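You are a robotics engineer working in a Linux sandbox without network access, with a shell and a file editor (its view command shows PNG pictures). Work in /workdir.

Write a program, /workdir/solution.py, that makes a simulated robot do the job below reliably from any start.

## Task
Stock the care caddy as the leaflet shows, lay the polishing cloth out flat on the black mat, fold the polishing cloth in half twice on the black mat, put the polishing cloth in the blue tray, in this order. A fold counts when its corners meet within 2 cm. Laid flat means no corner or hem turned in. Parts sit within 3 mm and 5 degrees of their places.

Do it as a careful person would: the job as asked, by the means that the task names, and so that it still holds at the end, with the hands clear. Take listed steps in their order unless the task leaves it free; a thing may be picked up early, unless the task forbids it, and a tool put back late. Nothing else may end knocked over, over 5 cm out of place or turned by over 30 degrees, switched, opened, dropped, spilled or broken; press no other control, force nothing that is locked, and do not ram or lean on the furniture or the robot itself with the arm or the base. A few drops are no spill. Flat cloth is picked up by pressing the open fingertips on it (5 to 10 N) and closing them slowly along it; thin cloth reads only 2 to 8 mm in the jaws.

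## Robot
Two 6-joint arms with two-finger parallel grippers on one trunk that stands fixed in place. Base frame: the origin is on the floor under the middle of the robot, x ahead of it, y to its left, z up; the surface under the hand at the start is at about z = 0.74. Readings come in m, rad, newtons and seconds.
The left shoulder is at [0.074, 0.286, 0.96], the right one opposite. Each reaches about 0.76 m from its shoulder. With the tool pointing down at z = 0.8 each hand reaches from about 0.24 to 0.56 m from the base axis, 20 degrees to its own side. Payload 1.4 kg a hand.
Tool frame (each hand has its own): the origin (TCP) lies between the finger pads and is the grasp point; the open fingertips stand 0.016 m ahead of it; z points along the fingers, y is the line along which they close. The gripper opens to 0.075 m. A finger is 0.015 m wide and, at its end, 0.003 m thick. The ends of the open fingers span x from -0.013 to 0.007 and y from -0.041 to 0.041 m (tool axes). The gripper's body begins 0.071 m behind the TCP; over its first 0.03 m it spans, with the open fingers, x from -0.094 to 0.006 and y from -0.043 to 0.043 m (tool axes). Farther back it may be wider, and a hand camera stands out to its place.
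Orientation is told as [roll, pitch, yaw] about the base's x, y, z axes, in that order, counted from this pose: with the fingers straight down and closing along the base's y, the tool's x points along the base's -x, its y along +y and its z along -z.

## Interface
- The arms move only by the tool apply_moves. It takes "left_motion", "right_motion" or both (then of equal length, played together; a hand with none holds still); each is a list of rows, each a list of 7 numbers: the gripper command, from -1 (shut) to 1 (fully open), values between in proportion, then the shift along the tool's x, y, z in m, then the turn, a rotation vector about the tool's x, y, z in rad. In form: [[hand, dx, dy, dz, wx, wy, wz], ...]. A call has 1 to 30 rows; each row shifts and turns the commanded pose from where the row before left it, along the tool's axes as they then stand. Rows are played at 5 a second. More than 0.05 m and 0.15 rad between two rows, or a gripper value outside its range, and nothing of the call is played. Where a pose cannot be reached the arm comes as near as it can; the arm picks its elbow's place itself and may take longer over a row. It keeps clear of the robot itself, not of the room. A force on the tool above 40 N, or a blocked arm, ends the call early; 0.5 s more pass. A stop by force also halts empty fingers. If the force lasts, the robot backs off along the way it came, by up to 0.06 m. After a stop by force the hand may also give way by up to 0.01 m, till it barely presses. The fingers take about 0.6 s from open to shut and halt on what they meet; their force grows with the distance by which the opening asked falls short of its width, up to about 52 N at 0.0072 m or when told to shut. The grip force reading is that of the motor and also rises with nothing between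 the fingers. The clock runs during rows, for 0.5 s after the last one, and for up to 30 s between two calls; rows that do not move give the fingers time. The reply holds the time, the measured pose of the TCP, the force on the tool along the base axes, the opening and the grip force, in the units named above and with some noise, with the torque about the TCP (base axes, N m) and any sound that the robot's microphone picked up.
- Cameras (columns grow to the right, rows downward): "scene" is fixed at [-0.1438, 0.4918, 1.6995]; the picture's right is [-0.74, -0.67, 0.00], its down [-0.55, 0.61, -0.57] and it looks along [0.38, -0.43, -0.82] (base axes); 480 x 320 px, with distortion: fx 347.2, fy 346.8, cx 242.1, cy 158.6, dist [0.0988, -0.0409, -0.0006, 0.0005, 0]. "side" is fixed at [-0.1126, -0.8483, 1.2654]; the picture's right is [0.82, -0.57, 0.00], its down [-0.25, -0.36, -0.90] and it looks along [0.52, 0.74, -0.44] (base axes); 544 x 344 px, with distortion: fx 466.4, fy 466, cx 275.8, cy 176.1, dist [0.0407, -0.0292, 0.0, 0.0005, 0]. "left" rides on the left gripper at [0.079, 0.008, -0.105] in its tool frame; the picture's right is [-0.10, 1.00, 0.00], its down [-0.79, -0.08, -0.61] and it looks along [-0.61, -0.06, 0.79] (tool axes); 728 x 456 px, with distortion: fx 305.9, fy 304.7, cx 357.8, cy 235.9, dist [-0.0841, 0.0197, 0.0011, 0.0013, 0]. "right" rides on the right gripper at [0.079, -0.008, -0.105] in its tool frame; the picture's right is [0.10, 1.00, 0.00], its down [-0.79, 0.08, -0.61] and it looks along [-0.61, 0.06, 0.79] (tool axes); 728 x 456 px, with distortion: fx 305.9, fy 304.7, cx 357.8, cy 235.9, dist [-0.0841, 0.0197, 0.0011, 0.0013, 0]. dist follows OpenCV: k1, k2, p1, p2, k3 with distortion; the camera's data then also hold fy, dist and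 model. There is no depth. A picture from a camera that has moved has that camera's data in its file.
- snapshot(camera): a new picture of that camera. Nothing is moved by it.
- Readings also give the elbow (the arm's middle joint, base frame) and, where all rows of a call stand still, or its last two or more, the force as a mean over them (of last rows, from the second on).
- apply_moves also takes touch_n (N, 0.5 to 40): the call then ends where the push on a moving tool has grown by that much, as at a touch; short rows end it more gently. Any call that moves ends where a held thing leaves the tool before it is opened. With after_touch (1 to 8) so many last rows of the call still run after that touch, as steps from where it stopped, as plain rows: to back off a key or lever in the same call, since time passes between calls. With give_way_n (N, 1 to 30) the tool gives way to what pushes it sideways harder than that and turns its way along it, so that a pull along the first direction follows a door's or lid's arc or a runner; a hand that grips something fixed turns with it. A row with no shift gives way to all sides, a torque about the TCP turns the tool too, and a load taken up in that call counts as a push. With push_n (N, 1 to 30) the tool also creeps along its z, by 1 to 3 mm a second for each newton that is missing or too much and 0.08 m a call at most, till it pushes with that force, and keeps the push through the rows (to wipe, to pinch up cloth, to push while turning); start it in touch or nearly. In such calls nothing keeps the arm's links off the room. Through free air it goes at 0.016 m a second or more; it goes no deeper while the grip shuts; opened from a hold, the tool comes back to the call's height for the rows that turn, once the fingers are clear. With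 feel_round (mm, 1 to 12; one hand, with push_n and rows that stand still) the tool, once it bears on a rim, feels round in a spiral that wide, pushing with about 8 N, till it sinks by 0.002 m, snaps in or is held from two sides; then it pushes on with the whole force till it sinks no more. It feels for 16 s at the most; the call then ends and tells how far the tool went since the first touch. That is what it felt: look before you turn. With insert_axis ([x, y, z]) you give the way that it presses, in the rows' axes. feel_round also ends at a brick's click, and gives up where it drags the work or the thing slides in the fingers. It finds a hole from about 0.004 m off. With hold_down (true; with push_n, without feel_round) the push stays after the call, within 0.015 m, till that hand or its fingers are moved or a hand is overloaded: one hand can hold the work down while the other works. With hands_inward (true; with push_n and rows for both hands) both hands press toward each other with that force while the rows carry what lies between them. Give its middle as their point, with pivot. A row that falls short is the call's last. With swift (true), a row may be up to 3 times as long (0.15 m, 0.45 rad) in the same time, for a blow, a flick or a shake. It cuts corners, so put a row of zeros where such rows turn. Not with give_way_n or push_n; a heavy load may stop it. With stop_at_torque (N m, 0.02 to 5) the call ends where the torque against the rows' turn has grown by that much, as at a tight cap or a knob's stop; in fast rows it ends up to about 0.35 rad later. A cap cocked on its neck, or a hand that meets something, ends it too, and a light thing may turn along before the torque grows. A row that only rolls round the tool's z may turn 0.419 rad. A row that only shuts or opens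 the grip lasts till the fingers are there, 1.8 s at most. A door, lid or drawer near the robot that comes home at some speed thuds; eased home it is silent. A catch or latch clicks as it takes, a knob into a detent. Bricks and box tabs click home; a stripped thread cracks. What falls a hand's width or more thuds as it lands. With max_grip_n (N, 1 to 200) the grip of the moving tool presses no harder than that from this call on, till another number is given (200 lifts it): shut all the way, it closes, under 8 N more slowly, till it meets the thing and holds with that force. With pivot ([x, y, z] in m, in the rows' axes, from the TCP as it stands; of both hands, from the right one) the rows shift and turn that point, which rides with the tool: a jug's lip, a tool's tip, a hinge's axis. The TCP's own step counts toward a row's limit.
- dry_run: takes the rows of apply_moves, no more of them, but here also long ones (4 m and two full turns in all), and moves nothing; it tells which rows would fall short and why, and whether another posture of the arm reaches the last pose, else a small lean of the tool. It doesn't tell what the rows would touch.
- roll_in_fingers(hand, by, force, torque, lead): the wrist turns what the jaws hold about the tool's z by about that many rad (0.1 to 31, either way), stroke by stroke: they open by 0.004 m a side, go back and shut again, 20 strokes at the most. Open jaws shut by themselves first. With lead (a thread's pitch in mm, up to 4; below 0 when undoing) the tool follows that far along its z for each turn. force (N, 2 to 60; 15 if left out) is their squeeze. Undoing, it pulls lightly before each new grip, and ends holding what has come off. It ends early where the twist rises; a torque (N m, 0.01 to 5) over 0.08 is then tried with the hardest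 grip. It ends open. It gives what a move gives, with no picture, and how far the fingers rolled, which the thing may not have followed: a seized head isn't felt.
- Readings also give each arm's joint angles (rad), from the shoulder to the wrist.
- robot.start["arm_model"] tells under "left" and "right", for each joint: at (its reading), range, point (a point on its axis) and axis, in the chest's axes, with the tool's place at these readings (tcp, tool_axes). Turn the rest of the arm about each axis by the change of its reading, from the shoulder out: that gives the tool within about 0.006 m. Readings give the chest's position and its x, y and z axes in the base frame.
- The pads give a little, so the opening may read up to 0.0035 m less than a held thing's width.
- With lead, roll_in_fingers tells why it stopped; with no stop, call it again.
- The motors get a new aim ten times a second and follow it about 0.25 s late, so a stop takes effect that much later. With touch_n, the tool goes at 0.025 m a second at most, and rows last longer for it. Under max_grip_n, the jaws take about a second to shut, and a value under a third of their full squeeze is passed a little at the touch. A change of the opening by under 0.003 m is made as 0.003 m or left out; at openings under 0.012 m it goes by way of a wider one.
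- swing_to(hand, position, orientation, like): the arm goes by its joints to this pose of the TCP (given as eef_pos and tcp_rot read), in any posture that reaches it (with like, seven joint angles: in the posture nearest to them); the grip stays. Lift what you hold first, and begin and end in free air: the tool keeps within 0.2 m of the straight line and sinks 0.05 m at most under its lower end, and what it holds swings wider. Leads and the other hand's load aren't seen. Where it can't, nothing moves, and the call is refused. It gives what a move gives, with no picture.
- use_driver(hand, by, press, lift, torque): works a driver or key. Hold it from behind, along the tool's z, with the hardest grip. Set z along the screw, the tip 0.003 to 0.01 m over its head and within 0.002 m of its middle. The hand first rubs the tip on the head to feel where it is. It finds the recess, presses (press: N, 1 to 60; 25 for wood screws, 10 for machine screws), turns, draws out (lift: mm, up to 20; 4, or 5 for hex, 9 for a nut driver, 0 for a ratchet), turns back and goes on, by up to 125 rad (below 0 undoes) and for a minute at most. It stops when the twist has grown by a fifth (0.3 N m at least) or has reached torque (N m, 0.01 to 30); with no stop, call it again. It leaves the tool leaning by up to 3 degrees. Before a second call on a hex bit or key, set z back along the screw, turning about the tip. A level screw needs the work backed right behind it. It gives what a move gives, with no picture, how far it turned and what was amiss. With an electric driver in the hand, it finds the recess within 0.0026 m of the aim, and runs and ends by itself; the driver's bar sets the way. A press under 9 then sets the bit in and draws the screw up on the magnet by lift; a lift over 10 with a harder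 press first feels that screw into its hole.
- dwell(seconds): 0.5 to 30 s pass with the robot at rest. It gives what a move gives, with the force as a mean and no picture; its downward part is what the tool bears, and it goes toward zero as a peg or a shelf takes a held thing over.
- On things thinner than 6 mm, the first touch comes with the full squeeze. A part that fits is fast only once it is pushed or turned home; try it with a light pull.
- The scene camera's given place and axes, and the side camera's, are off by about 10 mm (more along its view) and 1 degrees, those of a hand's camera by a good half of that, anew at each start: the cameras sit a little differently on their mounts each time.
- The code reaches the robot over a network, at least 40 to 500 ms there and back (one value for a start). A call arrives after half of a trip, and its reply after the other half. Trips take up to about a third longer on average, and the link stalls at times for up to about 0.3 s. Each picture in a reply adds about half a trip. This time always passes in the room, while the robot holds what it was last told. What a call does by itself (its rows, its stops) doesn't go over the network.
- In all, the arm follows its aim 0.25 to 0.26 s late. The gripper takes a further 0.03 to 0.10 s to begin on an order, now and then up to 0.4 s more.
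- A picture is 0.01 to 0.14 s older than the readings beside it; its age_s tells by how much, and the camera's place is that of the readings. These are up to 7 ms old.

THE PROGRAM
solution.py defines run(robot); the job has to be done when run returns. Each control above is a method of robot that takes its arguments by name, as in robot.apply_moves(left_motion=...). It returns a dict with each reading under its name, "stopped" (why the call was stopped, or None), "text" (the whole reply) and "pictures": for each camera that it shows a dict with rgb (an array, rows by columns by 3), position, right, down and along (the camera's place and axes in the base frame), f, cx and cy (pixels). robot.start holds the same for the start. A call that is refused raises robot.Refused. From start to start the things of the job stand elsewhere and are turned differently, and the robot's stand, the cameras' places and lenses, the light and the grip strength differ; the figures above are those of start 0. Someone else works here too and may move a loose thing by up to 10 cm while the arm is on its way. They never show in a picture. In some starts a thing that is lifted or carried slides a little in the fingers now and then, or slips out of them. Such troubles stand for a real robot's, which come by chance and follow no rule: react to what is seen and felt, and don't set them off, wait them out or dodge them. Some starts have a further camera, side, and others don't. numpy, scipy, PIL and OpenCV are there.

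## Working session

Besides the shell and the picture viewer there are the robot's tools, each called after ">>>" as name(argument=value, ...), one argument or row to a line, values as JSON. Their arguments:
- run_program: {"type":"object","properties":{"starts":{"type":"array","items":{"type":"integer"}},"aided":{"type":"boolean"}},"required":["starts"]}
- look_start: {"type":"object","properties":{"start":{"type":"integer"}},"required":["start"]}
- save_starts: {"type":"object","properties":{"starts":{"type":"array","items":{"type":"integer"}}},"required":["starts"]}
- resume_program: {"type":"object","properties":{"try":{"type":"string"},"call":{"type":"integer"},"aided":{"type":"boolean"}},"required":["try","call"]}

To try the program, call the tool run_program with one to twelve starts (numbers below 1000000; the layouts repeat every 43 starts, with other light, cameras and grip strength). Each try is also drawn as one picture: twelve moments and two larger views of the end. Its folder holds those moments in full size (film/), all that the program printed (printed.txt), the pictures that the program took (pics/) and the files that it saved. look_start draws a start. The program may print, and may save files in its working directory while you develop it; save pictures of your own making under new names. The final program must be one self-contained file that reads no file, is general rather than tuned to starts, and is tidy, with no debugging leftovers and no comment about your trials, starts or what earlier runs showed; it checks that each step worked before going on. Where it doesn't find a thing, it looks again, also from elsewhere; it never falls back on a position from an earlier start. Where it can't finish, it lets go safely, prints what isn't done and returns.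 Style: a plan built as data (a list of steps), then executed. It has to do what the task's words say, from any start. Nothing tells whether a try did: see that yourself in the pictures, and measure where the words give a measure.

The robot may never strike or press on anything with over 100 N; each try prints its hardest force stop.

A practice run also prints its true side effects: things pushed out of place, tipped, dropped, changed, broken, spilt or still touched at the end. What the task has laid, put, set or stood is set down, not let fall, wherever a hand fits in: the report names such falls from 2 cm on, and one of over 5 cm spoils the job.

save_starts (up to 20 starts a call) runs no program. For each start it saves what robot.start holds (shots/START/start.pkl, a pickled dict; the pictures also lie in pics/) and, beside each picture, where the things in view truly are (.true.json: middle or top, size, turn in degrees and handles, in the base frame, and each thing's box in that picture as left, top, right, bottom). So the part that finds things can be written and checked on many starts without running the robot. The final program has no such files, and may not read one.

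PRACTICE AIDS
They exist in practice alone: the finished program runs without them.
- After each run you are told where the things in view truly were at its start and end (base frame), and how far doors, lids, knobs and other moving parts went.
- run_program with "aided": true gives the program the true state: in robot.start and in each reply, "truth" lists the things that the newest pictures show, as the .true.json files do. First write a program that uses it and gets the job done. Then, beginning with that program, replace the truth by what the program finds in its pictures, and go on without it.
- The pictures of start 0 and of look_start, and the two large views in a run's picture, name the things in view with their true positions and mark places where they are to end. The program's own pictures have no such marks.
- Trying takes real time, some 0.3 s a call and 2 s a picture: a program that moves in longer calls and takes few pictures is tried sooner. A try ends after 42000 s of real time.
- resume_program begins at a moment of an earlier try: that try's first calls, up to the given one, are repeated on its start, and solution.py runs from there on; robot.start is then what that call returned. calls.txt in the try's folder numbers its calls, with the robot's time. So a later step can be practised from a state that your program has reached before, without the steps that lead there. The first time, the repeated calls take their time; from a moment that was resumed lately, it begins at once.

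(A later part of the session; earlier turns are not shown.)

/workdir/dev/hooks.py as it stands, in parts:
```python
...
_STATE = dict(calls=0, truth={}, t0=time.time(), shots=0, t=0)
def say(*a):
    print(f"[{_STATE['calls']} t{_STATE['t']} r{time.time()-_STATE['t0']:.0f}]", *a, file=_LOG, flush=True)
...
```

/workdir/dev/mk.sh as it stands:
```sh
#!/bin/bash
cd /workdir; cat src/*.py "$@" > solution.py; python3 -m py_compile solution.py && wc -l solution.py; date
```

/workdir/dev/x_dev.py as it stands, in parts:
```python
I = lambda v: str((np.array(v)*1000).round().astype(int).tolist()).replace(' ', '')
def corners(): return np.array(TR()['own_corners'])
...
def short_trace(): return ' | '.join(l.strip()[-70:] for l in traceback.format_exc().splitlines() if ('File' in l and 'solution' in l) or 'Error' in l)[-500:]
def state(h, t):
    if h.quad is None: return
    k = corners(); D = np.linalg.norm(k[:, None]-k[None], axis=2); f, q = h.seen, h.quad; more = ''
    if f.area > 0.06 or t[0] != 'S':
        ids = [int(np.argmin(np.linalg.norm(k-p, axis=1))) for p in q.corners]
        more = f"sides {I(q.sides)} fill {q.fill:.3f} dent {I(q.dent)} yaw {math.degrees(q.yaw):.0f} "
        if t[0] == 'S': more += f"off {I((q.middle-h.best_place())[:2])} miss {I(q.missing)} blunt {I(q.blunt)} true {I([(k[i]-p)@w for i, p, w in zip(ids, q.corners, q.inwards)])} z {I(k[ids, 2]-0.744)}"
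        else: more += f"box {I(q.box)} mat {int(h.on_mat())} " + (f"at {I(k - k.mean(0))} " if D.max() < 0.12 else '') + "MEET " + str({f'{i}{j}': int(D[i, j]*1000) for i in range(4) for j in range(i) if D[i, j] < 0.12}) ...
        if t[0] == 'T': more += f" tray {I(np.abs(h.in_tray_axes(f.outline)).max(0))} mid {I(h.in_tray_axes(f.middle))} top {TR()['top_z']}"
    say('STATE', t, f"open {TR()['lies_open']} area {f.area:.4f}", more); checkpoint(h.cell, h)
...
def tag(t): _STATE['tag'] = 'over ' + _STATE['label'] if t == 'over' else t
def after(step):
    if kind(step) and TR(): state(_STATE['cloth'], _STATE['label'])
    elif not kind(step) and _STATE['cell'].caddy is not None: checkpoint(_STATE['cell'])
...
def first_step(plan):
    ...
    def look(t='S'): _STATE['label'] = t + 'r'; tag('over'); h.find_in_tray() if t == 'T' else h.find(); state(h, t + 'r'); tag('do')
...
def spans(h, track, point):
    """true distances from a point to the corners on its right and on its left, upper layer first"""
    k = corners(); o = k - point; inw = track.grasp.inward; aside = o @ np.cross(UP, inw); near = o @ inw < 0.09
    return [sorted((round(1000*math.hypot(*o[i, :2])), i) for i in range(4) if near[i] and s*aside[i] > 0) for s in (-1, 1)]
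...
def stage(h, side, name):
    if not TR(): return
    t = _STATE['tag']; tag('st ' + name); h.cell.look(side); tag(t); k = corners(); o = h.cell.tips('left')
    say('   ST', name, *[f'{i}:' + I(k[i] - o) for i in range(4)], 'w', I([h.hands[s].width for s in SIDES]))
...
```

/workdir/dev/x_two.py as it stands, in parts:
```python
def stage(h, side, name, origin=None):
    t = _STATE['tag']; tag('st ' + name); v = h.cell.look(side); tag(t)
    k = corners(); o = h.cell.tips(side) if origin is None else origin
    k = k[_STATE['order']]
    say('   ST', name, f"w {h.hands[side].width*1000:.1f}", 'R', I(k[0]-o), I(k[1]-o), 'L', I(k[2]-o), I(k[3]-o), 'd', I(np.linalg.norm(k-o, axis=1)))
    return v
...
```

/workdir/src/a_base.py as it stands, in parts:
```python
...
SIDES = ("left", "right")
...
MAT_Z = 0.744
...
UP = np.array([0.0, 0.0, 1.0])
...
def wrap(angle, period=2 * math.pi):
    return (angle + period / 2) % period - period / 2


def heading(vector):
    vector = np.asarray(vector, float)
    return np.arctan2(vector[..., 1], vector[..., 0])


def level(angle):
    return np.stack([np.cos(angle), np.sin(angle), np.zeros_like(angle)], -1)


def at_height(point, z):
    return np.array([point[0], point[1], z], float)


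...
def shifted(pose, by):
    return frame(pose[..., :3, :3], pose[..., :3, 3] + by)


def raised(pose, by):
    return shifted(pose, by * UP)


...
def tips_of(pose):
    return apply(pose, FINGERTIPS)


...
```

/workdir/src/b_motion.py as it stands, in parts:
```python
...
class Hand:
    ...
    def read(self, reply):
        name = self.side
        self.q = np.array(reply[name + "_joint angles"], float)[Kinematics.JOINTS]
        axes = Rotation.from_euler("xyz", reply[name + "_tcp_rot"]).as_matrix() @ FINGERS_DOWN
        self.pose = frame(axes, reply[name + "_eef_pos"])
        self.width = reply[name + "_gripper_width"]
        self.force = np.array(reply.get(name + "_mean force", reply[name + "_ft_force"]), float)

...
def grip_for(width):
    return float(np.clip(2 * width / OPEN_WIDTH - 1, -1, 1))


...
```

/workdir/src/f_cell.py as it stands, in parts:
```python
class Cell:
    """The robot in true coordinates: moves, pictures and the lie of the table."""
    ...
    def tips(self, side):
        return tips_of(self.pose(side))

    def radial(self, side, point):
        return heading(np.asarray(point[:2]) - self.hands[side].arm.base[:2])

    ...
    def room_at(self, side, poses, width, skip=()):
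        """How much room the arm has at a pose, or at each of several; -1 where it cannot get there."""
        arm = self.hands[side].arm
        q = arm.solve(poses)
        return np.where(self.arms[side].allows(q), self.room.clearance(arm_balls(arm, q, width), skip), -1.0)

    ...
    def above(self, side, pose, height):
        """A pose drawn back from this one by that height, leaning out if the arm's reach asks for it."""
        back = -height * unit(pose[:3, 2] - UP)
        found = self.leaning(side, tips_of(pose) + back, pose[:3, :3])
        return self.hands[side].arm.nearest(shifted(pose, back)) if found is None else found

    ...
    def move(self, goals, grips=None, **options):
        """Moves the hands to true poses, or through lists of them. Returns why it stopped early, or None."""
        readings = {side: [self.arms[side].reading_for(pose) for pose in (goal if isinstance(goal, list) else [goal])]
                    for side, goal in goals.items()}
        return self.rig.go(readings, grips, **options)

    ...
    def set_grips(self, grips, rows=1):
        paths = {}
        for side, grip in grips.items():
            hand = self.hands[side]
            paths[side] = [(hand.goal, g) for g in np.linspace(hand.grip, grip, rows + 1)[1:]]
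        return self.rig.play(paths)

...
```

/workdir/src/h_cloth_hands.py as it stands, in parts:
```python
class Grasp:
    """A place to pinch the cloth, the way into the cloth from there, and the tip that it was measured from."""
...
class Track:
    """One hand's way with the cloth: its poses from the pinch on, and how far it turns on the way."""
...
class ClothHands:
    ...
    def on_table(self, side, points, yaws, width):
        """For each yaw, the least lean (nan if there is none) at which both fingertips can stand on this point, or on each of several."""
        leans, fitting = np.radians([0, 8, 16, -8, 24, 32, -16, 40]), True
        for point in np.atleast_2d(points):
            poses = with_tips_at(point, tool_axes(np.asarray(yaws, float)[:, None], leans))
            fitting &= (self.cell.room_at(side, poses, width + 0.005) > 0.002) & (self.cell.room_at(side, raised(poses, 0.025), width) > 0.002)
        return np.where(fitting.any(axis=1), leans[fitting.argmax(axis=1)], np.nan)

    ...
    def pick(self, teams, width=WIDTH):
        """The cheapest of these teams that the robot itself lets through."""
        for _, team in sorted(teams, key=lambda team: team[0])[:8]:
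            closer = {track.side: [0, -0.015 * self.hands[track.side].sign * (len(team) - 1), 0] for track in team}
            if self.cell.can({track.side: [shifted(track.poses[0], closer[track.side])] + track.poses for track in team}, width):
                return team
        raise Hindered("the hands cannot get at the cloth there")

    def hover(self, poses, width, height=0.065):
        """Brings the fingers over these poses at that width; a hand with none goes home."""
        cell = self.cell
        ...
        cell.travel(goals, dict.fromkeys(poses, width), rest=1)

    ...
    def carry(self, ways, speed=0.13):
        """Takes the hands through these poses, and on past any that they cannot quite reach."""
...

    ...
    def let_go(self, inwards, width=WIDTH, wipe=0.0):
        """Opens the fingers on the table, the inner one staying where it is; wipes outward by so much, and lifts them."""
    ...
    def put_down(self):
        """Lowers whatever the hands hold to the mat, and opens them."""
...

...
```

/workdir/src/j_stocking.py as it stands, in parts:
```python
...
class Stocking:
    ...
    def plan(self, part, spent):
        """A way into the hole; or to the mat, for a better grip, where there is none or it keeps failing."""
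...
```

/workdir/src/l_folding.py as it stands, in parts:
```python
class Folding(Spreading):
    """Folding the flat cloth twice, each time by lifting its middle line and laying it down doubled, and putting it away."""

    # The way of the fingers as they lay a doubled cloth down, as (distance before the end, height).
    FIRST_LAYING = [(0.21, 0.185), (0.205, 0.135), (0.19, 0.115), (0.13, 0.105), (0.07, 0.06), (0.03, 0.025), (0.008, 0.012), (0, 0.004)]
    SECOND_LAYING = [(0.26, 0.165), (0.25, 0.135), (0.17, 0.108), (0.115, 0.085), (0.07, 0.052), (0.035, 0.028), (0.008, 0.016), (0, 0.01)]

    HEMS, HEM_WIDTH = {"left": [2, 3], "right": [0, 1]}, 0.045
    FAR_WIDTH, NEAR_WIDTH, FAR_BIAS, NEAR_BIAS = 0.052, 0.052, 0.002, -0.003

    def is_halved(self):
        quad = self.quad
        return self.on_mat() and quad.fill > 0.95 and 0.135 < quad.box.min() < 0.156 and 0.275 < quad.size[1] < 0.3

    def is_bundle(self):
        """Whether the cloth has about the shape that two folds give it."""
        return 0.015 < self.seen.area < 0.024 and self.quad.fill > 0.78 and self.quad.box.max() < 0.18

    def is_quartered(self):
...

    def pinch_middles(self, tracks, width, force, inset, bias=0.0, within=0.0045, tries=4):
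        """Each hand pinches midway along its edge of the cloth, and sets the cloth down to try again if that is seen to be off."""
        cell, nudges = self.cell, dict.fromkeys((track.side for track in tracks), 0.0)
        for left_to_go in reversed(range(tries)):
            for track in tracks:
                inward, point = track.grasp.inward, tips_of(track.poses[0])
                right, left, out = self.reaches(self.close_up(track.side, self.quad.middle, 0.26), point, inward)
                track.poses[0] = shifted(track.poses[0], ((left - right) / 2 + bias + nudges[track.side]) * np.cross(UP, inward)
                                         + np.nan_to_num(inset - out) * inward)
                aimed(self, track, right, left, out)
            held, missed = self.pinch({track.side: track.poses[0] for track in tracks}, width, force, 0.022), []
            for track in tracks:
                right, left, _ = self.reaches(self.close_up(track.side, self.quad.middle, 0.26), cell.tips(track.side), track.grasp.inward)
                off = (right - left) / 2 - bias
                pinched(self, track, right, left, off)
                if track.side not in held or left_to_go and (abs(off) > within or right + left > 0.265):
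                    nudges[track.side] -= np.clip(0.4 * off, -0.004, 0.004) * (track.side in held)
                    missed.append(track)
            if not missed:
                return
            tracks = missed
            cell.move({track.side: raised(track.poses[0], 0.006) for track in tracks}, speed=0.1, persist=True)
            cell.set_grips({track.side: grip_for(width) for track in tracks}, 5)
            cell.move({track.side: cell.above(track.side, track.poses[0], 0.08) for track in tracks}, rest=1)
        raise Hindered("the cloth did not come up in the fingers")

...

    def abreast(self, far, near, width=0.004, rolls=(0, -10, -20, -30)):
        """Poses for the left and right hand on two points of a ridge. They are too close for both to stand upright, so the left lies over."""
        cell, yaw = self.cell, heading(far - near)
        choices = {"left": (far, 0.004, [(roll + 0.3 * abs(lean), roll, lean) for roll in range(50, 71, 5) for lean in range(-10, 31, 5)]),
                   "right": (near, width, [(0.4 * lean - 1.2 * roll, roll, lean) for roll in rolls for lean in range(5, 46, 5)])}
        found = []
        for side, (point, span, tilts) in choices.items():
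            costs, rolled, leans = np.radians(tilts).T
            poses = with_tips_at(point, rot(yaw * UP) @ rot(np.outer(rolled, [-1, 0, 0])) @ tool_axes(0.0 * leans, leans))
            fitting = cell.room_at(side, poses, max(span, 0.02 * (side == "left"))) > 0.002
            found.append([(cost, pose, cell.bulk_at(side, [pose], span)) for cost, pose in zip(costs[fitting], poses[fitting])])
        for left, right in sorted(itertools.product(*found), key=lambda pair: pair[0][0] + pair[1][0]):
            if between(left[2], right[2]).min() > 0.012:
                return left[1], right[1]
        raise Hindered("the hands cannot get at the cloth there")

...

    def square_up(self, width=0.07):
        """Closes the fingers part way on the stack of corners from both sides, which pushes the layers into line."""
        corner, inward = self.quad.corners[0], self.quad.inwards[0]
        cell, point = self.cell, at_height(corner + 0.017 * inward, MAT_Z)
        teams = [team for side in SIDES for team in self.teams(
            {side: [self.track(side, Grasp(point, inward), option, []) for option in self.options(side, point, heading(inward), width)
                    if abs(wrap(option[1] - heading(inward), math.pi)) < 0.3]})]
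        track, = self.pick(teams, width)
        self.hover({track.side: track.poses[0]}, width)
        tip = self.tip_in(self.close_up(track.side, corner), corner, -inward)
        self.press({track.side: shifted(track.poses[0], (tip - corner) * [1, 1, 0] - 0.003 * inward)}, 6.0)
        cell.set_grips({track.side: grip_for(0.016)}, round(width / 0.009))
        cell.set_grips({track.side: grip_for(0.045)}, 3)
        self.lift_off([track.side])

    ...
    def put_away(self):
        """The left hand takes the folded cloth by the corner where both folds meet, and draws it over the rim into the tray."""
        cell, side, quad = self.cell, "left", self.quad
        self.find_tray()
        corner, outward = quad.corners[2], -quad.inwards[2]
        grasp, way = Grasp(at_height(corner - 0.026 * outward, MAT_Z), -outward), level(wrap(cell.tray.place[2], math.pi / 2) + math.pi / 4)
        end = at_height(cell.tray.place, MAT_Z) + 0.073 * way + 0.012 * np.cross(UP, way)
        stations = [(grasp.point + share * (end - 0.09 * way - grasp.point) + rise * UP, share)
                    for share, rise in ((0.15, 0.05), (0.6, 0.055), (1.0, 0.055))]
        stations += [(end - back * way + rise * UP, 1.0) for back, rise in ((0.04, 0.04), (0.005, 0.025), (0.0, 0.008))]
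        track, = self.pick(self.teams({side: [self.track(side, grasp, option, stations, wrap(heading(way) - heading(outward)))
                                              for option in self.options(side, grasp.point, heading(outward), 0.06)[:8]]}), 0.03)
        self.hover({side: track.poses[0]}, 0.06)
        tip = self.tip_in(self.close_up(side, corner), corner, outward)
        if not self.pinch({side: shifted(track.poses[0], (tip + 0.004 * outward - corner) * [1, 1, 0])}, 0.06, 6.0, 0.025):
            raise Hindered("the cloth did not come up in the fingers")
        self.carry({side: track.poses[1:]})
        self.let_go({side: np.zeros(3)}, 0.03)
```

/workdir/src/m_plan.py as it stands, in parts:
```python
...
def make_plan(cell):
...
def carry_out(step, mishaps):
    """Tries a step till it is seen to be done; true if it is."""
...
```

```bash
cd /workdir && sed -n '/^def f2/,/^def f3/p' dev/x_two.py | cut -c1-230; for r in 056 057 058 059 060 061 062 063 064 071 072 073 074; do echo == $r; grep -v "note\|END" runs/${r}_*/log.txt | cut -d']' -f2- | cut -c1-190 | grep -v "STATE S\|act " | tail -5; done
```

```text
def f2(h, s1=12, W1=75, up1=20, open1=40, s2=70, W2=50, F2=3.0, e=0, stop=False, lay=None, pre=True, hang=True):
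    cell, quad = h.cell, h.quad
    k = corners(); _STATE['order'] = np.lexsort((-k[:, 2], k[:, 1] > quad.middle[1]))
    if lay: h.SECOND_LAYING = lay
    depth = quad.size[0] - s1/1000
    track = h.second_fold(SIDES, at_height(quad.middle, MAT_Z), level(quad.yaw), 0.05)
    side = track.side; say('   side', side, 'lean', round(math.degrees(math.acos(-track.poses[0][2, 2]))))
    lookout = shifted(track.poses[0], -0.045 * level(quad.yaw))
    h.hover({side: lookout}, OPEN_WIDTH, 0.12)
    point, ahead = h.across_strip(side, depth)
    point = point + e/1000*np.cross(UP, ahead)
    if pre:
        lean = h.on_table(side, point, [heading(ahead)], OPEN_WIDTH)[0]
        pose = with_tips_at(point, tool_axes(heading(ahead), lean))
        cell.move({side: cell.above(side, pose, 0.04)}, {side: grip_for(W1/1000)}, rest=1)
        h.pinch({side: pose}, W1/1000); stage(h, side, 'pre')
        cell.move({side: raised(pose, up1/1000)}, persist=True)
        cell.set_grips({side: grip_for(open1/1000)}, 3)
        cell.move({side: [cell.above(side, pose, 0.1), cell.above(side, lookout, 0.12)]}, {side: grip_for(W2/1000)}, rest=1)
        stage(h, side, 'ridge', point)
        point, ahead = h.across_strip(side, s2/1000)
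    track = h.second_fold([side], point, ahead, W2/1000)
    cell.move({side: cell.above(side, track.poses[0], 0.06)}, {side: grip_for(W2/1000)})
    h.pinch({side: track.poses[0]}, W2/1000, F2, 0.03); stage(h, side, 'tent')
    if stop: return
    h.carry({side: track.poses[1:5]}); stage(h, side, 'hang')
    h.carry({side: track.poses[5:]}); stage(h, side, 'laid')
    h.let_go({side: track.inward()}, wipe=0.025); stage(h, side, 'end', corners().mean(0))
def f3(h, s1=35, W1=60, F1=6.0, up1=4, W2=40, s2=70, F2=2.0, stop=False, lay=None, high=8):
== 056
 team [('left', -179, 0), ('right', -126, 16)]
   at [-19,29,6] [-2.5  0.  -0.3] [0,6,15]
   at [-7,18,6] [-3.4 -0.6  0.8] [6,1,14]
   at [8,3,6] [-2.3  0.5  0.1] [9,0,11]
 PEEK wiped -0.006 off [2,-1,0] miss -5 true in/side/z [10,-3,16]
== 057
 PEEK before off [-1,-6,0] miss 27 true in/side/z [45,15,1]
 PEEK out none [254,129,745]
 ERROR File "solution.py", line 2636, in run | File "solution.py", line 2632, in edge | File "solution.py", line 2602, in peek | File "solution.py", line 1119, in travel
== 058
   yaw 0 lean 8
    down tips [-26,28,4] [-2.55 -0.5   4.27] true [25,-7,10]
    open tips [-14,22,4] [-3.2 -0.5  3. ] true [27,-6,11]
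    open tips [1,11,4] [-4.   0.1  3.8] true [53,-26,11]
 PEEK fanned none [614,-206,755]
== 059
   yaw 0 lean -8
    down tips [26,-24,6] [0.67 1.5  6.86] true [53,-31,1]
    roll tips [35,-35,6] [-1.2  1.2  5.7] true [60,-43,1]
    roll tips [49,-49,7] [-1.6  1.7  5. ] true [73,-56,2]
 PEEK rolled off [5,-12,0] miss 24 true in/side/z [55,18,1]
== 060
     dz 2.3 [-2.3 -0.1 -0.8] [1,-7,8]
    skim tips [2,0,7] [-2.3 -0.1 -0.8] true [1,-7,8]
     dz 1.3 [-2.  -0.3 -0.1] [1,-9,5]
     dz 3.3 [-3.   0.2  0.3] [-6,1,17]
 PEEK skimmed off [7,-9,0] miss 3 true in/side/z [17,3,17]
== 061
== 062
    out tips [71,65,4] [ 1.4 -2.8  7.7] true [56,99,-2]
    back tips [66,36,4] [0.7 2.2 5. ] true [47,83,-3]
    back tips [65,-6,5] [-0.7  2.3  5. ] true [21,54,1]
    back tips [65,-49,6] [-0.8  1.8  4.7] true [22,13,1]
 PEEK back off [-5,8,0] miss 13 true in/side/z [19,20,1]
== 063
    0.03 tips [90,-73,21] [-1.2  1.1 -0.5] true [77,-43,1]
    0.06 tips [109,-92,10] [-0.7  1.4  1.4] true [97,-55,1]
    0.08 tips [122,-104,8] [-2.1  1.5  3.7] true [111,-69,1]
    -0.005 tips [69,-59,8] [ 1.3 -0.2  2.7] true [63,-29,1]
 PEEK after off [-15,7,0] miss 28 true in/side/z [54,22,1]
== 064
    strip [[4,-2,0],[8,4,0]] 302
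    strip [[35,2,0],[41,0,0]] 295
   jaw 0.0032
 STATE G35 open 0.25 area 0.0199 sides [147,143,138,141] fill 0.938 dent 7 yaw 3 box [145,146] mat 1 MEET {10:12,20:30,21:22,30:16,31:10,32:23}
 STATE T36 open 0.26 area 0.0198 sides [146,131,136,149] fill 0.912 dent 3 yaw 18 box [148,146] mat 0 MEET {10:13,20:24,21:14,30:19,31:7,32:16} tray [87,84] mid [-1,2] top 0.77
== 071
    ST tent w 7.0 R [-38,-118,-22] [-41,-124,-23] L [-25,116,-15] [-27,119,-20] d [126,133,119,123]
    ST hang w 7.0 R [-13,-13,-136] [31,14,-145] L [-54,24,-103] [41,66,-146] d [137,148,119,165]
    ST laid w 7.0 R [-40,-117,-5] [38,-177,-4] L [-66,-59,-9] [50,-95,-9] d [124,182,89,108]
    ST end w 44.5 R [-36,-6,0] [42,-65,4] L [-62,53,-2] [54,17,-2] d [36,78,81,57]
 STATE Gr open 0.29 area 0.0225 sides [95,176,197,174] fill 0.720 dent 53 yaw -3 box [154,202] mat 1 MEET {10:83,20:92,21:97,32:64}
== 072
    ST tent w 3.7 R [-70,-136,-19] [-71,-136,-21] L [-59,135,-9] [-61,140,-17] d [154,155,148,154]
    ST hang w 3.7 R [-47,18,-145] [-30,20,-145] L [-29,47,-135] [-28,58,-145] d [154,149,146,159]
    ST laid w 3.7 R [-43,-131,7] [-8,-153,-2] L [-27,-98,-10] [-35,-91,-11] d [138,153,102,98]
    ST end w 44.9 R [-2,-19,11] [16,-30,7] L [-1,22,-8] [-11,27,-9] d [22,34,24,31]
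 STATE Gr open 0.24 area 0.0187 sides [117,143,155,140] fill 0.876 dent 9 yaw 29 box [144,148] mat 1 MEET {10:65,20:50,21:21,30:11,31:56,32:45}
== 073
    ST tent w 3.5 R [-51,-100,-12] [-48,-104,-26] L [-61,96,-18] [-59,97,-26] d [113,118,115,116]
    ST hang w 3.5 R [-55,-18,-108] [-54,4,-108] L [-63,21,-106] [-63,6,-106] d [122,121,125,123]
    ST laid w 3.5 R [-56,-103,12] [-52,-106,-12] L [-68,-97,-12] [-66,-100,-12] d [118,119,119,120]
    ST end w 45.1 R [5,-2,18] [8,-5,-6] L [-7,5,-6] [-5,2,-6] d [19,11,10,8]
 STATE Gr open 0.26 area 0.0210 sides [157,144,141,134] fill 0.955 dent 2 yaw 2 box [154,142] mat 1 MEET {10:14,20:17,21:3,30:24,31:26,32:27}
== 074
    ST tent w 8.2 R [-38,-104,-14] [-36,-103,-18] L [-21,139,-21] [-26,129,-21] d [112,111,142,133]
    ST hang w 8.2 R [-37,-10,-113] [51,-26,-143] L [46,65,-145] [-23,24,-129] d [119,154,165,133]
    ST laid w 8.2 R [-67,-90,11] [32,-164,2] L [41,-72,-5] [-44,-92,1] d [113,167,83,102]
    ST end w 45.4 R [-57,22,5] [39,-62,1] L [52,29,-6] [-34,12,-1] d [61,73,60,36]
 STATE Gr open 0.27 area 0.0216 sides [121,195,178,175] fill 0.740 dent 28 yaw -5 box [147,199] mat 1 MEET {10:87,20:109,21:25,30:92,31:103}
```

```bash
cd /workdir && sed -n '1,12p;/def across_strip/,/def second_fold/p' bak_src_103/l_folding.py | cut -c1-170; cat src/b_motion.py | sed -n '/class Rig/,$p'; sed -n '/def allows/,/^$/p' src/e_calibration.py src/a_base.py
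```

```text
class Folding(Spreading):
    """Folding the flat cloth twice, each time by lifting its middle line and laying it down doubled, and putting it away."""

    # The way of the fingers as they lay a doubled cloth down, as (distance before the end, height).
    FIRST_LAYING = [(0.21, 0.185), (0.205, 0.135), (0.19, 0.115), (0.13, 0.105), (0.07, 0.06), (0.03, 0.025), (0.008, 0.012), (0, 0.004)]
    SECOND_LAYING = [(0.195, 0.15), (0.19, 0.105), (0.175, 0.09), (0.13, 0.075), (0.085, 0.045), (0.06, 0.025), (0.008, 0.016), (0, 0.008)]

    HEMS, HEM_WIDTH = {"left": [2, 3], "right": [0, 1]}, 0.045

    def is_halved(self):
    def across_strip(self, side, depth):
        """From a close picture, the point on the halved cloth's middle line this far in from its open edge, and that line."""
        cloth = self.close_up(side, self.quad.middle, 0.24)
        corners = np.array([self.tip_in(cloth, self.quad.middle, -self.quad.inwards[i], 0.2) for i in (0, 3)])
        say('   strip', I(corners - self.quad.corners[[0, 3]]), I(apart(*corners)))
        ahead = np.cross(unit(corners[1] - corners[0]), UP)
        edge = cloth.outline[np.abs((cloth.outline - corners.mean(axis=0)) @ np.cross(UP, ahead)) < 0.03]
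        return at_height(corners.mean(axis=0) + (np.min((edge - corners.mean(axis=0)) @ ahead) + depth) * ahead, MAT_Z), ahead

    def second_fold(self, sides, point, ahead, width):
class Rig:
    """Turns poses in the robot's readings into rows, and keeps track of the commanded poses."""

    def __init__(self, robot):
        self.robot = robot
        self.hands = {side: Hand(robot.start, side) for side in SIDES}
        self.reply = robot.start
        self.rows_played = self.legs_left = 0

    def take(self, reply):
        self.reply = reply
        for hand in self.hands.values():
            hand.read(reply)
        return reply

    def play(self, paths, **options):
        """Plays lists of (pose, grip), one row each. Returns why it stopped early, or None."""
        count = max(len(path) for path in paths.values())
        for first in range(0, count, 30):
            motions, parts = {}, {}
            for side, path in paths.items():
                hand = self.hands[side]
                part = [(hand.arm.nearest(pose), grip) for pose, grip in (path + path[-1:] * count)[first:min(first + 30, count)]]
                parts[side] = [(*row, *command) for row, command in zip(part, hand.commands(part))]
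                rows, last = [], hand.aim
                for _, grip, aim, _ in parts[side]:
                    step = inverse(last) @ aim
                    six = np.r_[step[:3, 3], rotvec(step[:3, :3])]
                    six /= max(1.0, np.linalg.norm(six[:3]) / 0.049, np.linalg.norm(six[3:]) / 0.148)
                    rows.append([float(v) for v in (grip, *six)])
                    last = last @ nudge(six)
                parts[side][-1] = (*parts[side][-1][:2], last, parts[side][-1][3])
                motions[side + "_motion"] = rows
            reply = self.take(self.robot.apply_moves(**motions, **options))
            why = reply["stopped"] or " ".join(reply[key] for key in reply if "out of reach" in key)
            row = re.search(r"row (\d+)", why)
            played = int(row[1]) - 1 if row else min(29, count - first - 1)
            astray = [self.follow(self.hands[side], part[min(played, len(part) - 1)], options) for side, part in parts.items()]
            if why or any(astray):
                self.rows_played = first + played
                return why or "a hand fell short of its path"
        return None

    def follow(self, hand, row, options):
        """Works out where a call that ended in this row left the commanded pose; true if the hand is far off it."""
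        hand.goal, hand.grip, hand.aim, hand.lead = row
        distance, angle = gap(hand.goal, hand.pose)
        astray = angle > 0.1 or (distance > 0.03 and "push_n" not in options)
        if astray or self.reply["stopped"] or any(key.startswith(hand.side) and "out of reach" in key for key in self.reply):
            hand.goal, hand.aim, hand.lead = hand.pose.copy(), hand.pose.copy(), np.zeros(6)
        elif "push_n" in options:
            along = hand.goal[:3, 2]
            off = along * (along @ (hand.pose[:3, 3] - hand.goal[:3, 3]))
            hand.goal, hand.aim = shifted(hand.goal, off), shifted(hand.aim, off + 0.002 * along)
        return astray

    def route(self, goals, grips=None, speed=0.2, by_joints=False):
        """Rows that take the hands together through their lists of poses, and the leg that each row is on."""
        paths, legs = {side: [] for side in goals}, []
        last = {side: self.hands[side].goal for side in goals}
        for leg in range(max(len(goal) for goal in goals.values())):
            ends = {side: goal[min(leg, len(goal) - 1)] for side, goal in goals.items()}
            curves = {side: self.curve(self.hands[side], last[side], end, by_joints) for side, end in ends.items()}
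            rows = 1
            for curve in curves.values():
                poses = [curve(s) for s in np.linspace(0, 1, 7)]
                distance, angle = 6 * np.max([gap(a, b) for a, b in zip(poses, poses[1:])], axis=0)
                rows = max(rows, math.ceil(distance / min(0.035, speed / 5) - 1e-6), math.ceil(angle / 0.11))
            for side, curve in curves.items():
                grip = (grips or {}).get(side, self.hands[side].grip)
                paths[side] += [(curve((i + 1) / rows), grip) for i in range(rows)]
            legs += [leg] * rows
            last = ends
        return paths, legs

    @staticmethod
    def curve(hand, a, b, by_joints):
        """The way from pose a to b: straight where the arm can do that, else by its joints."""
        qa, qb = hand.arm.solve(a), hand.arm.solve(b)
        if by_joints or not hand.arm.allows(hand.arm.solve(blend(a, b, 0.5))):
            return lambda s: hand.arm.forward(qa + s * (qb - qa))
        return lambda s: blend(a, b, s)

    def go(self, goals, grips=None, speed=0.2, rest=0, by_joints=False, persist=False, **options):
        """Moves through the poses; with persist, on to the end even if something slips from a hand."""
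        goals = {side: goal if isinstance(goal, list) else [goal] for side, goal in goals.items()}
        paths, legs = self.route(goals, grips, speed, by_joints)
        stopped = self.play({side: path + path[-1:] * rest for side, path in paths.items()}, **options)
        leg = legs[min(self.rows_played, len(legs) - 1)]
        self.legs_left = legs[-1] - leg if stopped else 0
        if persist and stopped and "left the tool" in stopped:
            return self.go({side: goal[min(leg, len(goal) - 1):] for side, goal in goals.items()},
                           grips, speed, rest, by_joints, persist, **options)
        if not stopped and not options:
            for side in goals:
                hand = self.hands[side]
                if hand.pose[2, 3] > MAT_Z + 0.1:
                    turn = rot(0.2 * rotvec(hand.pose[:3, :3] @ hand.goal[:3, :3].T))
                    hand.aim = frame(turn @ hand.aim[:3, :3], hand.aim[:3, 3] + 0.3 * (hand.pose[:3, 3] - hand.goal[:3, 3]))
        return stopped

    def trim(self, sides, within=0.0015, tries=3):
        """Works the hands onto their goals against the joints' friction."""
        for _ in range(tries):
            paths = {}
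            for side in sides:
                hand = self.hands[side]
                error = hand.pose[:3, 3] - hand.goal[:3, 3]
                if np.linalg.norm(error) > within and hand.force[2] < 5:
                    paths[side] = [(hand.goal, hand.grip)]
                    hand.allow_for(error)
            if not paths or self.play(paths):
                return

    def foresee(self, paths):
        """Whether the robot finds every (pose, grip) of these lists in reach, once it has got to the first."""
        motions, count = {}, max(len(path) for path in paths.values())
        for side, path in paths.items():
            path = (path + path[-1:] * count)[:count]
            steps = [inverse(a) @ b for a, (b, _) in zip([self.hands[side].aim] + [pose for pose, _ in path], path)]
            motions[side + "_motion"] = [[float(v) for v in (grip, *step[:3, 3], *rotvec(step[:3, :3]))]
                                         for step, (_, grip) in zip(steps, path)]
        try:
            text = self.robot.dry_run(**motions)["text"]
        except self.robot.Refused:
            return False
        return all(rows.strip() == "1" for rows in re.findall(r"fall short: row ([\d, ]+)", text))

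    def picture(self, camera):
        return self.robot.snapshot(camera=camera)["pictures"][camera]
    def allows(self, q):
        return self.arm.allows(q - self.errors[:6], 0.06)

    def allows(self, q, margin=0.0):
        return np.all((q > self.range[:, 0] + margin) & (q < self.range[:, 1] - margin), axis=-1)
```

```bash
cd /workdir && cp -r src bak_src_117 && python3 - <<'E'
import re
p='src/l_folding.py'; s=open(p).read()
s=s.replace('''    SECOND_LAYING = [(0.26, 0.165), (0.25, 0.135), (0.17, 0.108), (0.115, 0.085), (0.07, 0.052), (0.035, 0.028), (0.008, 0.016), (0, 0.01)]
''','''    SECOND_LAYING = [(0.195, 0.15), (0.19, 0.105), (0.175, 0.09), (0.13, 0.075), (0.085, 0.045), (0.06, 0.025), (0.008, 0.016), (0, 0.008)]
''')
s=s.replace('''    FAR_WIDTH, NEAR_WIDTH, FAR_BIAS, NEAR_BIAS = 0.052, 0.052, 0.002, -0.003
''','''    RIDGE_WIDTH, RIDGE_FIRST = 0.052, True
''')
s=s.replace("def pinch_middles(self, tracks, width, force, inset, bias=0.0, within=0.0045, tries=4):","def pinch_middles(self, tracks, width, force, inset, thickest=0.03, within=0.0045, tries=4):")
s=s.replace("((left - right) / 2 + bias + nudges[track.side])","((left - right) / 2 + nudges[track.side])").replace("off = (right - left) / 2 - bias","off = (right - left) / 2")
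s=s.replace("(abs(off) > within or right + left > 0.265)","(abs(off) > within or right + left > 0.265 or self.hands[track.side].width > thickest)")
a=s.index("    def abreast("); b=s.index("    def square_up(")
s=s[:a]+'''    def doubling(self, sides, points, yaw):
        """The track on which a hand that can pinch at all these points lifts the halved cloth by the last, and lays it down to the left."""
        point, teams = points[-1], []
        end = np.array([point[0], self.middle[1] + 0.1, MAT_Z])
        stations = [(point + rise * UP, 0.0) for rise in (0.06, 0.11, 0.15)] + [(end + [0, -back, rise], 1.0) for back, rise in self.SECOND_LAYING]
        for side in sides:
            lean = self.on_table(side, points, [yaw], self.RIDGE_WIDTH)[0]
            if np.isfinite(lean):
                teams += self.teams({side: [self.track(side, Grasp(point, level(yaw)), (abs(lean), yaw, lean), stations, -yaw)]})
        return self.pick(teams, self.RIDGE_WIDTH)[0]

    def raise_ridge(self, side, pose, inward):
        """Pinches the middle of the first fold, where both layers come up together, so that a ridge stays standing across the cloth."""
        cell, track = self.cell, Track(side, Grasp(tips_of(pose), inward), 0.0, [pose])
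        self.hover({side: pose}, self.RIDGE_WIDTH, 0.11)
        self.pinch_middles([track], self.RIDGE_WIDTH, 10.0, 0.018, 0.0058, tries=3)
        cell.move({side: [raised(track.poses[0], 0.04), raised(track.poses[0], 0.018)]}, speed=0.12, persist=True)
        cell.set_grips({side: grip_for(0.04)}, 3)
        cell.move({side: cell.above(side, track.poses[0], 0.1)})

    def fold_again(self):
        """One hand lifts the halved cloth by a ridge across its middle, and lays it down with the new fold to the left."""
        quad, ahead = self.quad, level(self.quad.yaw)
        middle = at_height(quad.middle, MAT_Z)
        near = middle - (quad.size[0] / 2 - 0.018) * ahead
        track = self.doubling(SIDES, [near, middle], quad.yaw)
        side = track.side; say('   side', side, 'lean', round(math.degrees(math.acos(-track.poses[0][2, 2]))), 'ridge first', self.RIDGE_FIRST)
        if self.RIDGE_FIRST:
            self.raise_ridge(side, shifted(track.poses[0], near - middle), ahead)
        self.hover({side: track.poses[0]}, self.RIDGE_WIDTH, 0.11)
        self.pinch_middles([track], self.RIDGE_WIDTH, 3.0 if self.RIDGE_FIRST else 10.0, quad.size[0] / 2, 0.0058, tries=3)
        self.carry({side: track.poses[1:5]}); stage(self, side, 'hang')
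        self.carry({side: track.poses[5:]}); stage(self, side, 'laid')
        self.let_go({side: level(-math.pi / 2)}, wipe=0.025)

'''+s[b:]
s=s.replace("corner, inward = self.quad.corners[0], self.quad.inwards[0]","corner, inward = self.quad.corners[1], self.quad.inwards[1]")
a=s.index("        corner, outward = quad.corners[2], -quad.inwards[2]"); b=s.index("        self.hover({side: track.poses[0]}, 0.06)")
s=s[:a]+'''        corner, outward = quad.corners[3], -quad.inwards[3]
        grasp, tracks = Grasp(at_height(corner - 0.026 * outward, MAT_Z), -outward), []
        options = self.options(side, grasp.point, heading(outward), 0.06)[:8]
        for way in level(wrap(cell.tray.place[2], math.pi / 2) + np.radians([135, 45])):
            end, turn = at_height(cell.tray.place, MAT_Z) + 0.073 * way + 0.012 * np.sign(way[0]) * np.cross(UP, way), wrap(heading(way) - heading(outward))
            stations = [(grasp.point + share * (end - 0.09 * way - grasp.point) + rise * UP, share)
                        for share, rise in ((0.15, 0.05), (0.6, 0.055), (1.0, 0.055))]
            stations += [(end - back * way + rise * UP, 1.0) for back, rise in ((0.04, 0.04), (0.005, 0.025), (0.0, 0.008))]
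            tracks += [self.track(side, grasp, (cost + 0.6 * abs(turn), yaw, lean), stations, turn) for cost, yaw, lean in options]
        track, = self.pick(self.teams({side: tracks}), 0.03); say('   tray turn', round(math.degrees(track.turn)), 'cost', round(track.cost, 2))
'''+s[b:]
open(p,'w').write(s)
p='src/h_cloth_hands.py'; s=open(p).read()
s=s.replace('''            fitting &= (self.cell.room_at(side, poses, width + 0.005) > 0.002) & (self.cell.room_at(side, raised(poses, 0.025), width) > 0.002)
''','''            beyond = shifted(poses, 0.025 * UP + 0.012 * level(self.cell.radial(side, point)))
            fitting &= (self.cell.room_at(side, poses, width + 0.005) > 0.002) & (self.cell.room_at(side, beyond, width) > 0.002)
''')
open(p,'w').write(s)
p='dev/x_dev.py'; s=open(p).read()
s=s.replace("near = o @ inw < 0.09","near = o @ inw < (0.2 if _STATE['label'][0] == 'G' else 0.09)")
s=s.replace("k = corners(); o = h.cell.tips('left')","k = corners(); o = h.cell.tips(side)")
s=s.replace("""(f"at {I(k - k.mean(0))} " if D.max() < 0.12 else '') + "MEET " + str({f'{i}{j}': int(D[i, j]*1000) for i in range(4) for j in range(i) if D[i, j] < 0.12}).replace(' ', '').replace("'", '')""",
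 """(f"at {I(k - np.r_[k.mean(0)[:2], MAT_Z])} MAX {D.max()*1000:.0f} xy {np.linalg.norm((k[:, None]-k[None])[..., :2], axis=2).max()*1000:.0f}" if D.max() < 0.12 else "MEET " + str({f'{i}{j}': int(D[i, j]*1000) for i in range(4) for j in range(i) if D[i, j] < 0.12}).replace(' ', '').replace("'", '') + f" z {I(k[:, 2] - MAT_Z)}")""")
open(p,'w').write(s)
E
grep -n "^def shifted" -A4 src/a_base.py; grep -n "^def raised" -A3 src/a_base.py; grep -n "^def level(" -A3 src/a_base.py; cat dev/fake.py | head -60; cat dev/x_smoke.py
```

```text
88:def shifted(pose, by):
89-    return frame(pose[..., :3, :3], pose[..., :3, 3] + by)
90-
91-
92-def raised(pose, by):
92:def raised(pose, by):
93-    return shifted(pose, by * UP)
94-
95-
50:def level(angle):
51-    return np.stack([np.cos(angle), np.sin(angle), np.zeros_like(angle)], -1)
52-
53-
"""kinematic stand-in for the robot, to catch slips in the code before a real run"""
import sys,pickle,json,glob,os,numpy as np,importlib.util
s=int(sys.argv[1]); os.makedirs(f'/tmp/fake/start{s}',exist_ok=True); os.chdir(f'/tmp/fake/start{s}')
sp=importlib.util.spec_from_file_location('solution','/workdir/solution.py'); S=importlib.util.module_from_spec(sp); sys.modules['solution']=S; sp.loader.exec_module(S)
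st=pickle.load(open(f'/workdir/shots/{s}/start.pkl','rb')); th={}
for f in glob.glob(f'/workdir/shots/{s}/pics/*.true.json'):
    for t in json.load(open(f))['things']: th[t['name']]=t
st['truth']=list(th.values())
class R:
    Refused=RuntimeError; start=st
    def __init__(s):
        s.K={k:S.Kinematics(st,k) for k in S.SIDES}; s.p={k:s.K[k].first for k in S.SIDES}; s.q={k:s.K[k].solve(s.p[k]) for k in S.SIDES}; s.r=dict(st); s.t=0
        for k in S.SIDES: s.K[k].range[2,0]=0.38
    def apply_moves(s,**kw):
        for k in S.SIDES:
            for row in kw.get(k+'_motion',[]):
                assert np.linalg.norm(row[1:4])<=0.05 and np.linalg.norm(row[4:])<=0.15 and abs(row[0])<=1,row
                s.p[k]=s.p[k]@S.nudge(np.array(row[1:])); q=s.K[k].solve(s.p[k])
                if not s.K[k].allows(q): print('unreachable row',k,s.p[k][:3,3].round(3),q.round(2),S._STATE['calls'])
                else: s.q[k]=q
                s.r[k+'_gripper_width']=max(0.003,(row[0]+1)/2*0.075)
            s.r[k+'_eef_pos']=s.p[k][:3,3]; s.r[k+'_tcp_rot']=S.Rotation.from_matrix(s.p[k][:3,:3]@S.FINGERS_DOWN).as_euler('xyz'); s.r[k+'_joint angles']=np.insert(s.q[k],2,0)
        s.t+=0.6+0.2*max(len(v) for k,v in kw.items() if 'motion' in k); s.r['t']=round(s.t,1); s.r.pop('arm_model',None)
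        return dict(s.r)
    def snapshot(s,camera):
        pic=dict(st['pictures'].get(camera,st['pictures']['scene']))
        if camera in S.SIDES:
            v=S.View(pic); v.pose=s.p[camera]@S.inverse(s.K[camera].first)@v.told
            pic.update(position=v.pose[:3,3],right=v.pose[:3,0],down=v.pose[:3,1],along=v.pose[:3,2])
            if not hasattr(s,'rays'): s.rays=v.local_rays(np.stack(np.meshgrid(np.arange(v.width),np.arange(v.height)),-1))
            r=s.rays@v.pose[:3,:3].T; P=v.pose[:3,3]+r*((0.744-v.pose[2,3])/np.minimum(r[...,2:],-1e-6))
            im=np.zeros((v.height,v.width,3),np.uint8); im[:]=(110,150,120); m=np.array(th['black mat']['top'])
            im[(abs(P-m)[...,:2]<S.MAT_HALF).all(-1)]=(110,110,115)
            if S._STATE.get('fake') is not None:
                k=np.array(S._STATE['fake']); im[np.all([np.cross(b-a,P[...,:2]-a)>0 for a,b in zip(k,np.roll(k,-1,0))],axis=0)]=(240,200,90)
            elif S._STATE.get('tag')!='survey':
                im[(abs(P-m)[...,:2]<[0.11,0.14]).all(-1)]=(240,200,90); im[(abs(P-th['polishing cloth']['centre'])[...,:2]<0.06).all(-1)]=(240,200,90)
            pic['rgb']=im
            if str(S._STATE.get('tag')).startswith('over'): S._STATE['truth']['polishing cloth']['own_corners']=(m+np.array([[1,1,0],[1,-1,0],[-1,-1,0],[-1,1,0]])*[0.11,0.14,0]).round(3).tolist()
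        return dict(pictures={camera:pic},stopped=None)
    def dry_run(s,**kw): return dict(text='all rows can be reached')
S.run(R()); print(open('log.txt').read()[-int(sys.argv[2]) if len(sys.argv)>2 else -1200:])
def run(robot):
    import warnings; warnings.simplefilter('ignore')
    robot = Spy(robot); c = Cell(robot); tag('survey')
    m = np.array(TR('black mat')['top']); c.mat = Mat(np.array([m[0], m[1], 0.0])); t = TR('blue tray'); say(m, t['centre'] if 'centre' in t else t['top'])
    tp = t.get('centre', t.get('top')); c.tray = Tray(np.array([tp[0], tp[1], math.radians(t.get('yaw_deg', 0))])); c.room.things['tray'] = Rim(*c.tray.box())
    t = TR('care caddy'); tp = t.get('centre', t.get('top')); c.caddy = Caddy(np.array([tp[0], tp[1], 0.0])); c.room.things['caddy'] = Block(*c.caddy.box())
    h = Folding(c); h.find_tray = lambda: c.look('left')
    def lay(mid, half, yaw=0.0, cut=None):
        k = np.array(mid[:2]) + (np.array([[-1,-1,0],[1,-1,0],[1,1,0],[-1,1,0]])*[*half,0] @ rot(-yaw*UP))[:, :2]
        if cut is not None: k = np.roll(k, -cut, 0); k = np.vstack([k[0]+0.12*(k[3]-k[0]), k[0]+0.12*(k[1]-k[0]), k[1:]])
        _STATE['fake'] = k; h.find()
    def t(name, f):
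        t0 = time.process_time(); s0 = _STATE['t']
        try: f(); say('ok', name, f'cpu {time.process_time()-t0:.1f} sim {_STATE["t"]-s0:.0f}')
        except Hindered as e: say('HINDERED', name, e)
        except Exception: say('ERROR', name, short_trace())
    b = h.best_place()
    lay(m+[0.16,0.36,0], (0.06,0.08), 0.4); t('drape', h.spread)
    lay(b, (0.1415,0.1415), 0.05); say('flat', h.is_flat()); t('fold1', h.fold_once)
    lay(b+[0.02,0.01,0], (0.139,0.139), 0.1); t('tauten', lambda: h.tauten(h.quad))
    for i in range(4):
        lay(b, (0.1415,0.1415), 0.05, i); say([(r[0].__name__, *r[1:]) for r in h.remedies(h.quad)][:3]); t(f'turn{i}', lambda: h.turn_out(h.quad, i))
    for s in SIDES: lay(b, (0.1415,0.1415), 0.05, 0); t(f'scrape {s}', lambda: h.scrape(h.quad, s))
    ex = max(m[0], 0.42)
    lay([ex-0.06, b[1]], (0.074,0.145), 0.03); p0 = h.pinch; say('halved', h.is_halved())
    def p1(*a, **k):
        _STATE['fake'] = np.array([ex-0.06, b[1]]) + np.array([[-1,-1],[1,-1],[1,1],[-1,1]])*[0.074,0.115]; h.pinch = p0; return p0(*a, **k)
    h.pinch = p1; t('fold2', h.fold_again); h.pinch = p0
    lay([ex-0.06, m[1]+0.03], (0.075,0.075), 0.03); say('quartered', h.is_quartered()); t('square', h.square_up); t('put', h.put_away)
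    lay(c.tray.place + [0.02, 0.03, 0], (0.075,0.075), 0.03); t('find in tray', h.find_in_tray); say(h.is_over_tray(), h.is_in_tray()); t('centre', h.centre_in_tray); t('withdraw', c.withdraw); say(c.is_withdrawn())
```

```bash
cd /workdir && cat > dev/x_h.py <<'E'
class Late(BaseException): pass
_begin = begin
def begin(step):
    if time.time() - _STATE['t0'] > LIMIT: raise Late()
    _begin(step)
def once(step, action, mishaps):
    begin(step)
    try: action()
    except mishaps as m: say('MISHAP', m, short_trace() if not isinstance(m, Trouble) else ''); step.put_down()
    tag('over'); step.look(); after(step)
def cycles(robot):
    cell = Cell(robot); plan, mishaps = make_plan(cell), (Trouble, robot.Refused, ValueError, IndexError)
    first_step(plan); h = _STATE['cloth']; start = int(os.getcwd().split('start')[-1])
    try:
        carry_out(plan[6], mishaps); n = 0
        while time.time() - _STATE['t0'] < AGAIN or n == 0:
            if not carry_out(plan[7], mishaps): break
            if not carry_out(plan[8], mishaps): say('F1 FAILED'); continue
            second(h, plan, mishaps, start, n); n += 1
    except Late: say('LATE')
_run = cycles
E
cat > dev/x_v.py <<'E'
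LIMIT, AGAIN = 3300, 1900
def second(h, plan, mishaps, start, n):
    h.RIDGE_FIRST = (STARTS.index(start) + n) % 2 == 0
    once(plan[9], h.fold_again, mishaps); say('   quartered', h.is_quartered())
    if h.is_bundle():
        once(plan[9], h.square_up, mishaps); say('   quartered', h.is_quartered())
    if h.is_bundle(): carry_out(plan[10], mishaps)
STARTS = [0, 3, 4, 5, 6, 8, 9, 10, 12, 14, 16, 31]
E
sed -i 's/ex-0.06, m\[1\]+0.03/ex-0.06, m[1]+0.03/' dev/x_smoke.py
dev/mk.sh dev/hooks.py dev/x_dev.py dev/x_smoke.py && python3 - <<'E'
import json,glob
for s in range(43):
    th={}
    for f in glob.glob(f'/workdir/shots/{s}/pics/*.true.json'):
        for t in json.load(open(f))['things']: th[t['name']]=t
    if th: print(s, th['black mat']['top'][:2], end='; ')
E
for s in 0 31; do ./py dev/fake.py $s 1500 | cut -c1-200; done
```

```text
2873 solution.py
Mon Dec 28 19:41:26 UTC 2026
0 [0.353, 0.03]; 1 [0.453, -0.02]; 2 [0.353, 0.13]; 3 [0.453, 0.03]; 4 [0.353, 0.03]; 5 [0.353, -0.07]; 6 [0.403, -0.07]; 7 [0.353, 0.03]; 8 [0.453, -0.07]; 9 [0.403, -0.12]; 10 [0.453, -0.12]; 11 [0.403, 0.08]; 12 [0.403, 0.08]; 13 [0.503, -0.02]; 14 [0.403, 0.08]; 15 [0.453, 0.03]; 16 [0.403, -0.02]; 17 [0.353, -0.07]; 18 [0.403, -0.02]; 19 [0.503, -0.02]; 20 [0.403, -0.07]; 21 [0.403, -0.02]; 22 [0.353, 0.08]; 23 [0.353, -0.12]; 24 [0.403, -0.02]; 25 [0.453, -0.07]; 26 [0.453, 0.03]; 27 [0.453, 0.03]; 28 [0.353, 0.03]; 29 [0.403, 0.03]; 30 [0.353, 0.08]; 31 [0.503, 0.08]; 32 [0.453, 0.03]; 33 [0.353, 0.03]; 34 [0.353, 0.03]; 35 [0.453, -0.07]; 36 [0.453, -0.02]; 37 [0.403, -0.07]; 38 [0.453, -0.07]; 39 [0.353, -0.12]; 40 [0.353, -0.02]; 41 [0.503, -0.02]; 42 [0.453, -0.02]; 114.4 r6] [('turn_out', np.int64(1)), ('scrape', 'right'), ('tauten',)]
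[116 t118.2 r6]    blunt 21.2
[137 t134.8 r6]    blunt 21.4
[158 t151.4 r7]    blunt 21.4
[158 t151.4 r7] ok turn1 cpu 0.7 sim 37
[161 t155.2 r7] [('turn_out', np.int64(2)), ('scrape', 'left'), ('tauten',)]
[164 t158.6 r7]    blunt 24.0
[185 t175.4 r7]    blunt 23.7
[206 t192.2 r8]    blunt 23.0
[206 t192.2 r8] ok turn2 cpu 0.7 sim 37
[209 t195.6 r8] [('turn_out', np.int64(3)), ('scrape', 'left'), ('tauten',)]
[212 t199.0 r8]    blunt 24.2
[233 t226.2 r9]    blunt 24.7
[254 t253.4 r9]    blunt 24.2
[254 t253.4 r9] ok turn3 cpu 0.9 sim 58
[277 t283.0 r10] ok scrape left cpu 0.2 sim 26
[300 t313.0 r10] ok scrape right cpu 0.3 sim 26
[303 t316.4 r11] halved True
[304 t316.4 r11]    side left lean 0 ridge first True
[306 t319.8 r11] ERROR fold2 File "/workdir/solution.py", line 2857, in t | File "/workdir/solution.py", line 2575, in fold_again | File "/workdir/solution.py", line 2562, in raise_ridge | File "/work
[309 t323.2 r11] quartered True
[322 t338.6 r11] ok square cpu 0.2 sim 15
[324 t338.6 r12]    tray turn -2 cost 0.03
[338 t360.2 r12] ok put cpu 0.4 sim 22
[348 t370.8 r13] ok find in tray cpu 0.3 sim 2
[348 t370.8 r13] True False
[358 t382.2 r13] ok centre cpu 0.1 sim 11
[359 t384.0 r13] ok withdraw cpu 0.0 sim 2
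[359 t384.0 r13] True

 t110.4 r6] [('turn_out', np.int64(1)), ('scrape', 'right'), ('tauten',)]
[114 t114.4 r6]    blunt 21.2
[135 t131.4 r6]    blunt 21.4
[156 t148.4 r6]    blunt 21.3
[156 t148.4 r6] ok turn1 cpu 0.8 sim 38
[159 t152.4 r7] [('turn_out', np.int64(2)), ('scrape', 'left'), ('tauten',)]
[162 t155.4 r7]    blunt 21.5
[183 t172.2 r7]    blunt 21.7
[204 t189.0 r7]    blunt 21.2
[204 t189.0 r7] ok turn2 cpu 0.7 sim 37
[207 t192.0 r8] [('turn_out', np.int64(3)), ('scrape', 'left'), ('tauten',)]
[210 t196.2 r8]    blunt 21.9
[231 t212.8 r8]    blunt 21.7
[252 t229.4 r9]    blunt 22.1
[252 t229.4 r9] ok turn3 cpu 0.8 sim 37
[275 t259.4 r9] ok scrape left cpu 0.3 sim 26
[298 t289.8 r10] ok scrape right cpu 0.3 sim 26
[301 t292.8 r10] halved True
[302 t292.8 r10]    side left lean 0 ridge first True
[304 t295.8 r10] ERROR fold2 File "/workdir/solution.py", line 2857, in t | File "/workdir/solution.py", line 2575, in fold_again | File "/workdir/solution.py", line 2562, in raise_ridge | File "/work
[307 t298.8 r11] quartered True
[320 t313.2 r11] ok square cpu 0.2 sim 14
[322 t313.2 r11]    tray turn -2 cost 0.05
[336 t332.0 r11] ok put cpu 0.4 sim 19
[346 t342.2 r12] ok find in tray cpu 0.2 sim 2
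[346 t342.2 r12] True True
[356 t353.2 r12] ok centre cpu 0.1 sim 11
[357 t355.6 r12] ok withdraw cpu 0.0 sim 2
[357 t355.6 r12] True
```

```bash
cd /workdir && grep ERROR /tmp/fake/start0/log.txt | cut -c300-700
```

```text
'label'
File "/workdir/solution.py", line 2823, in spans | KeyError: 'label'
```

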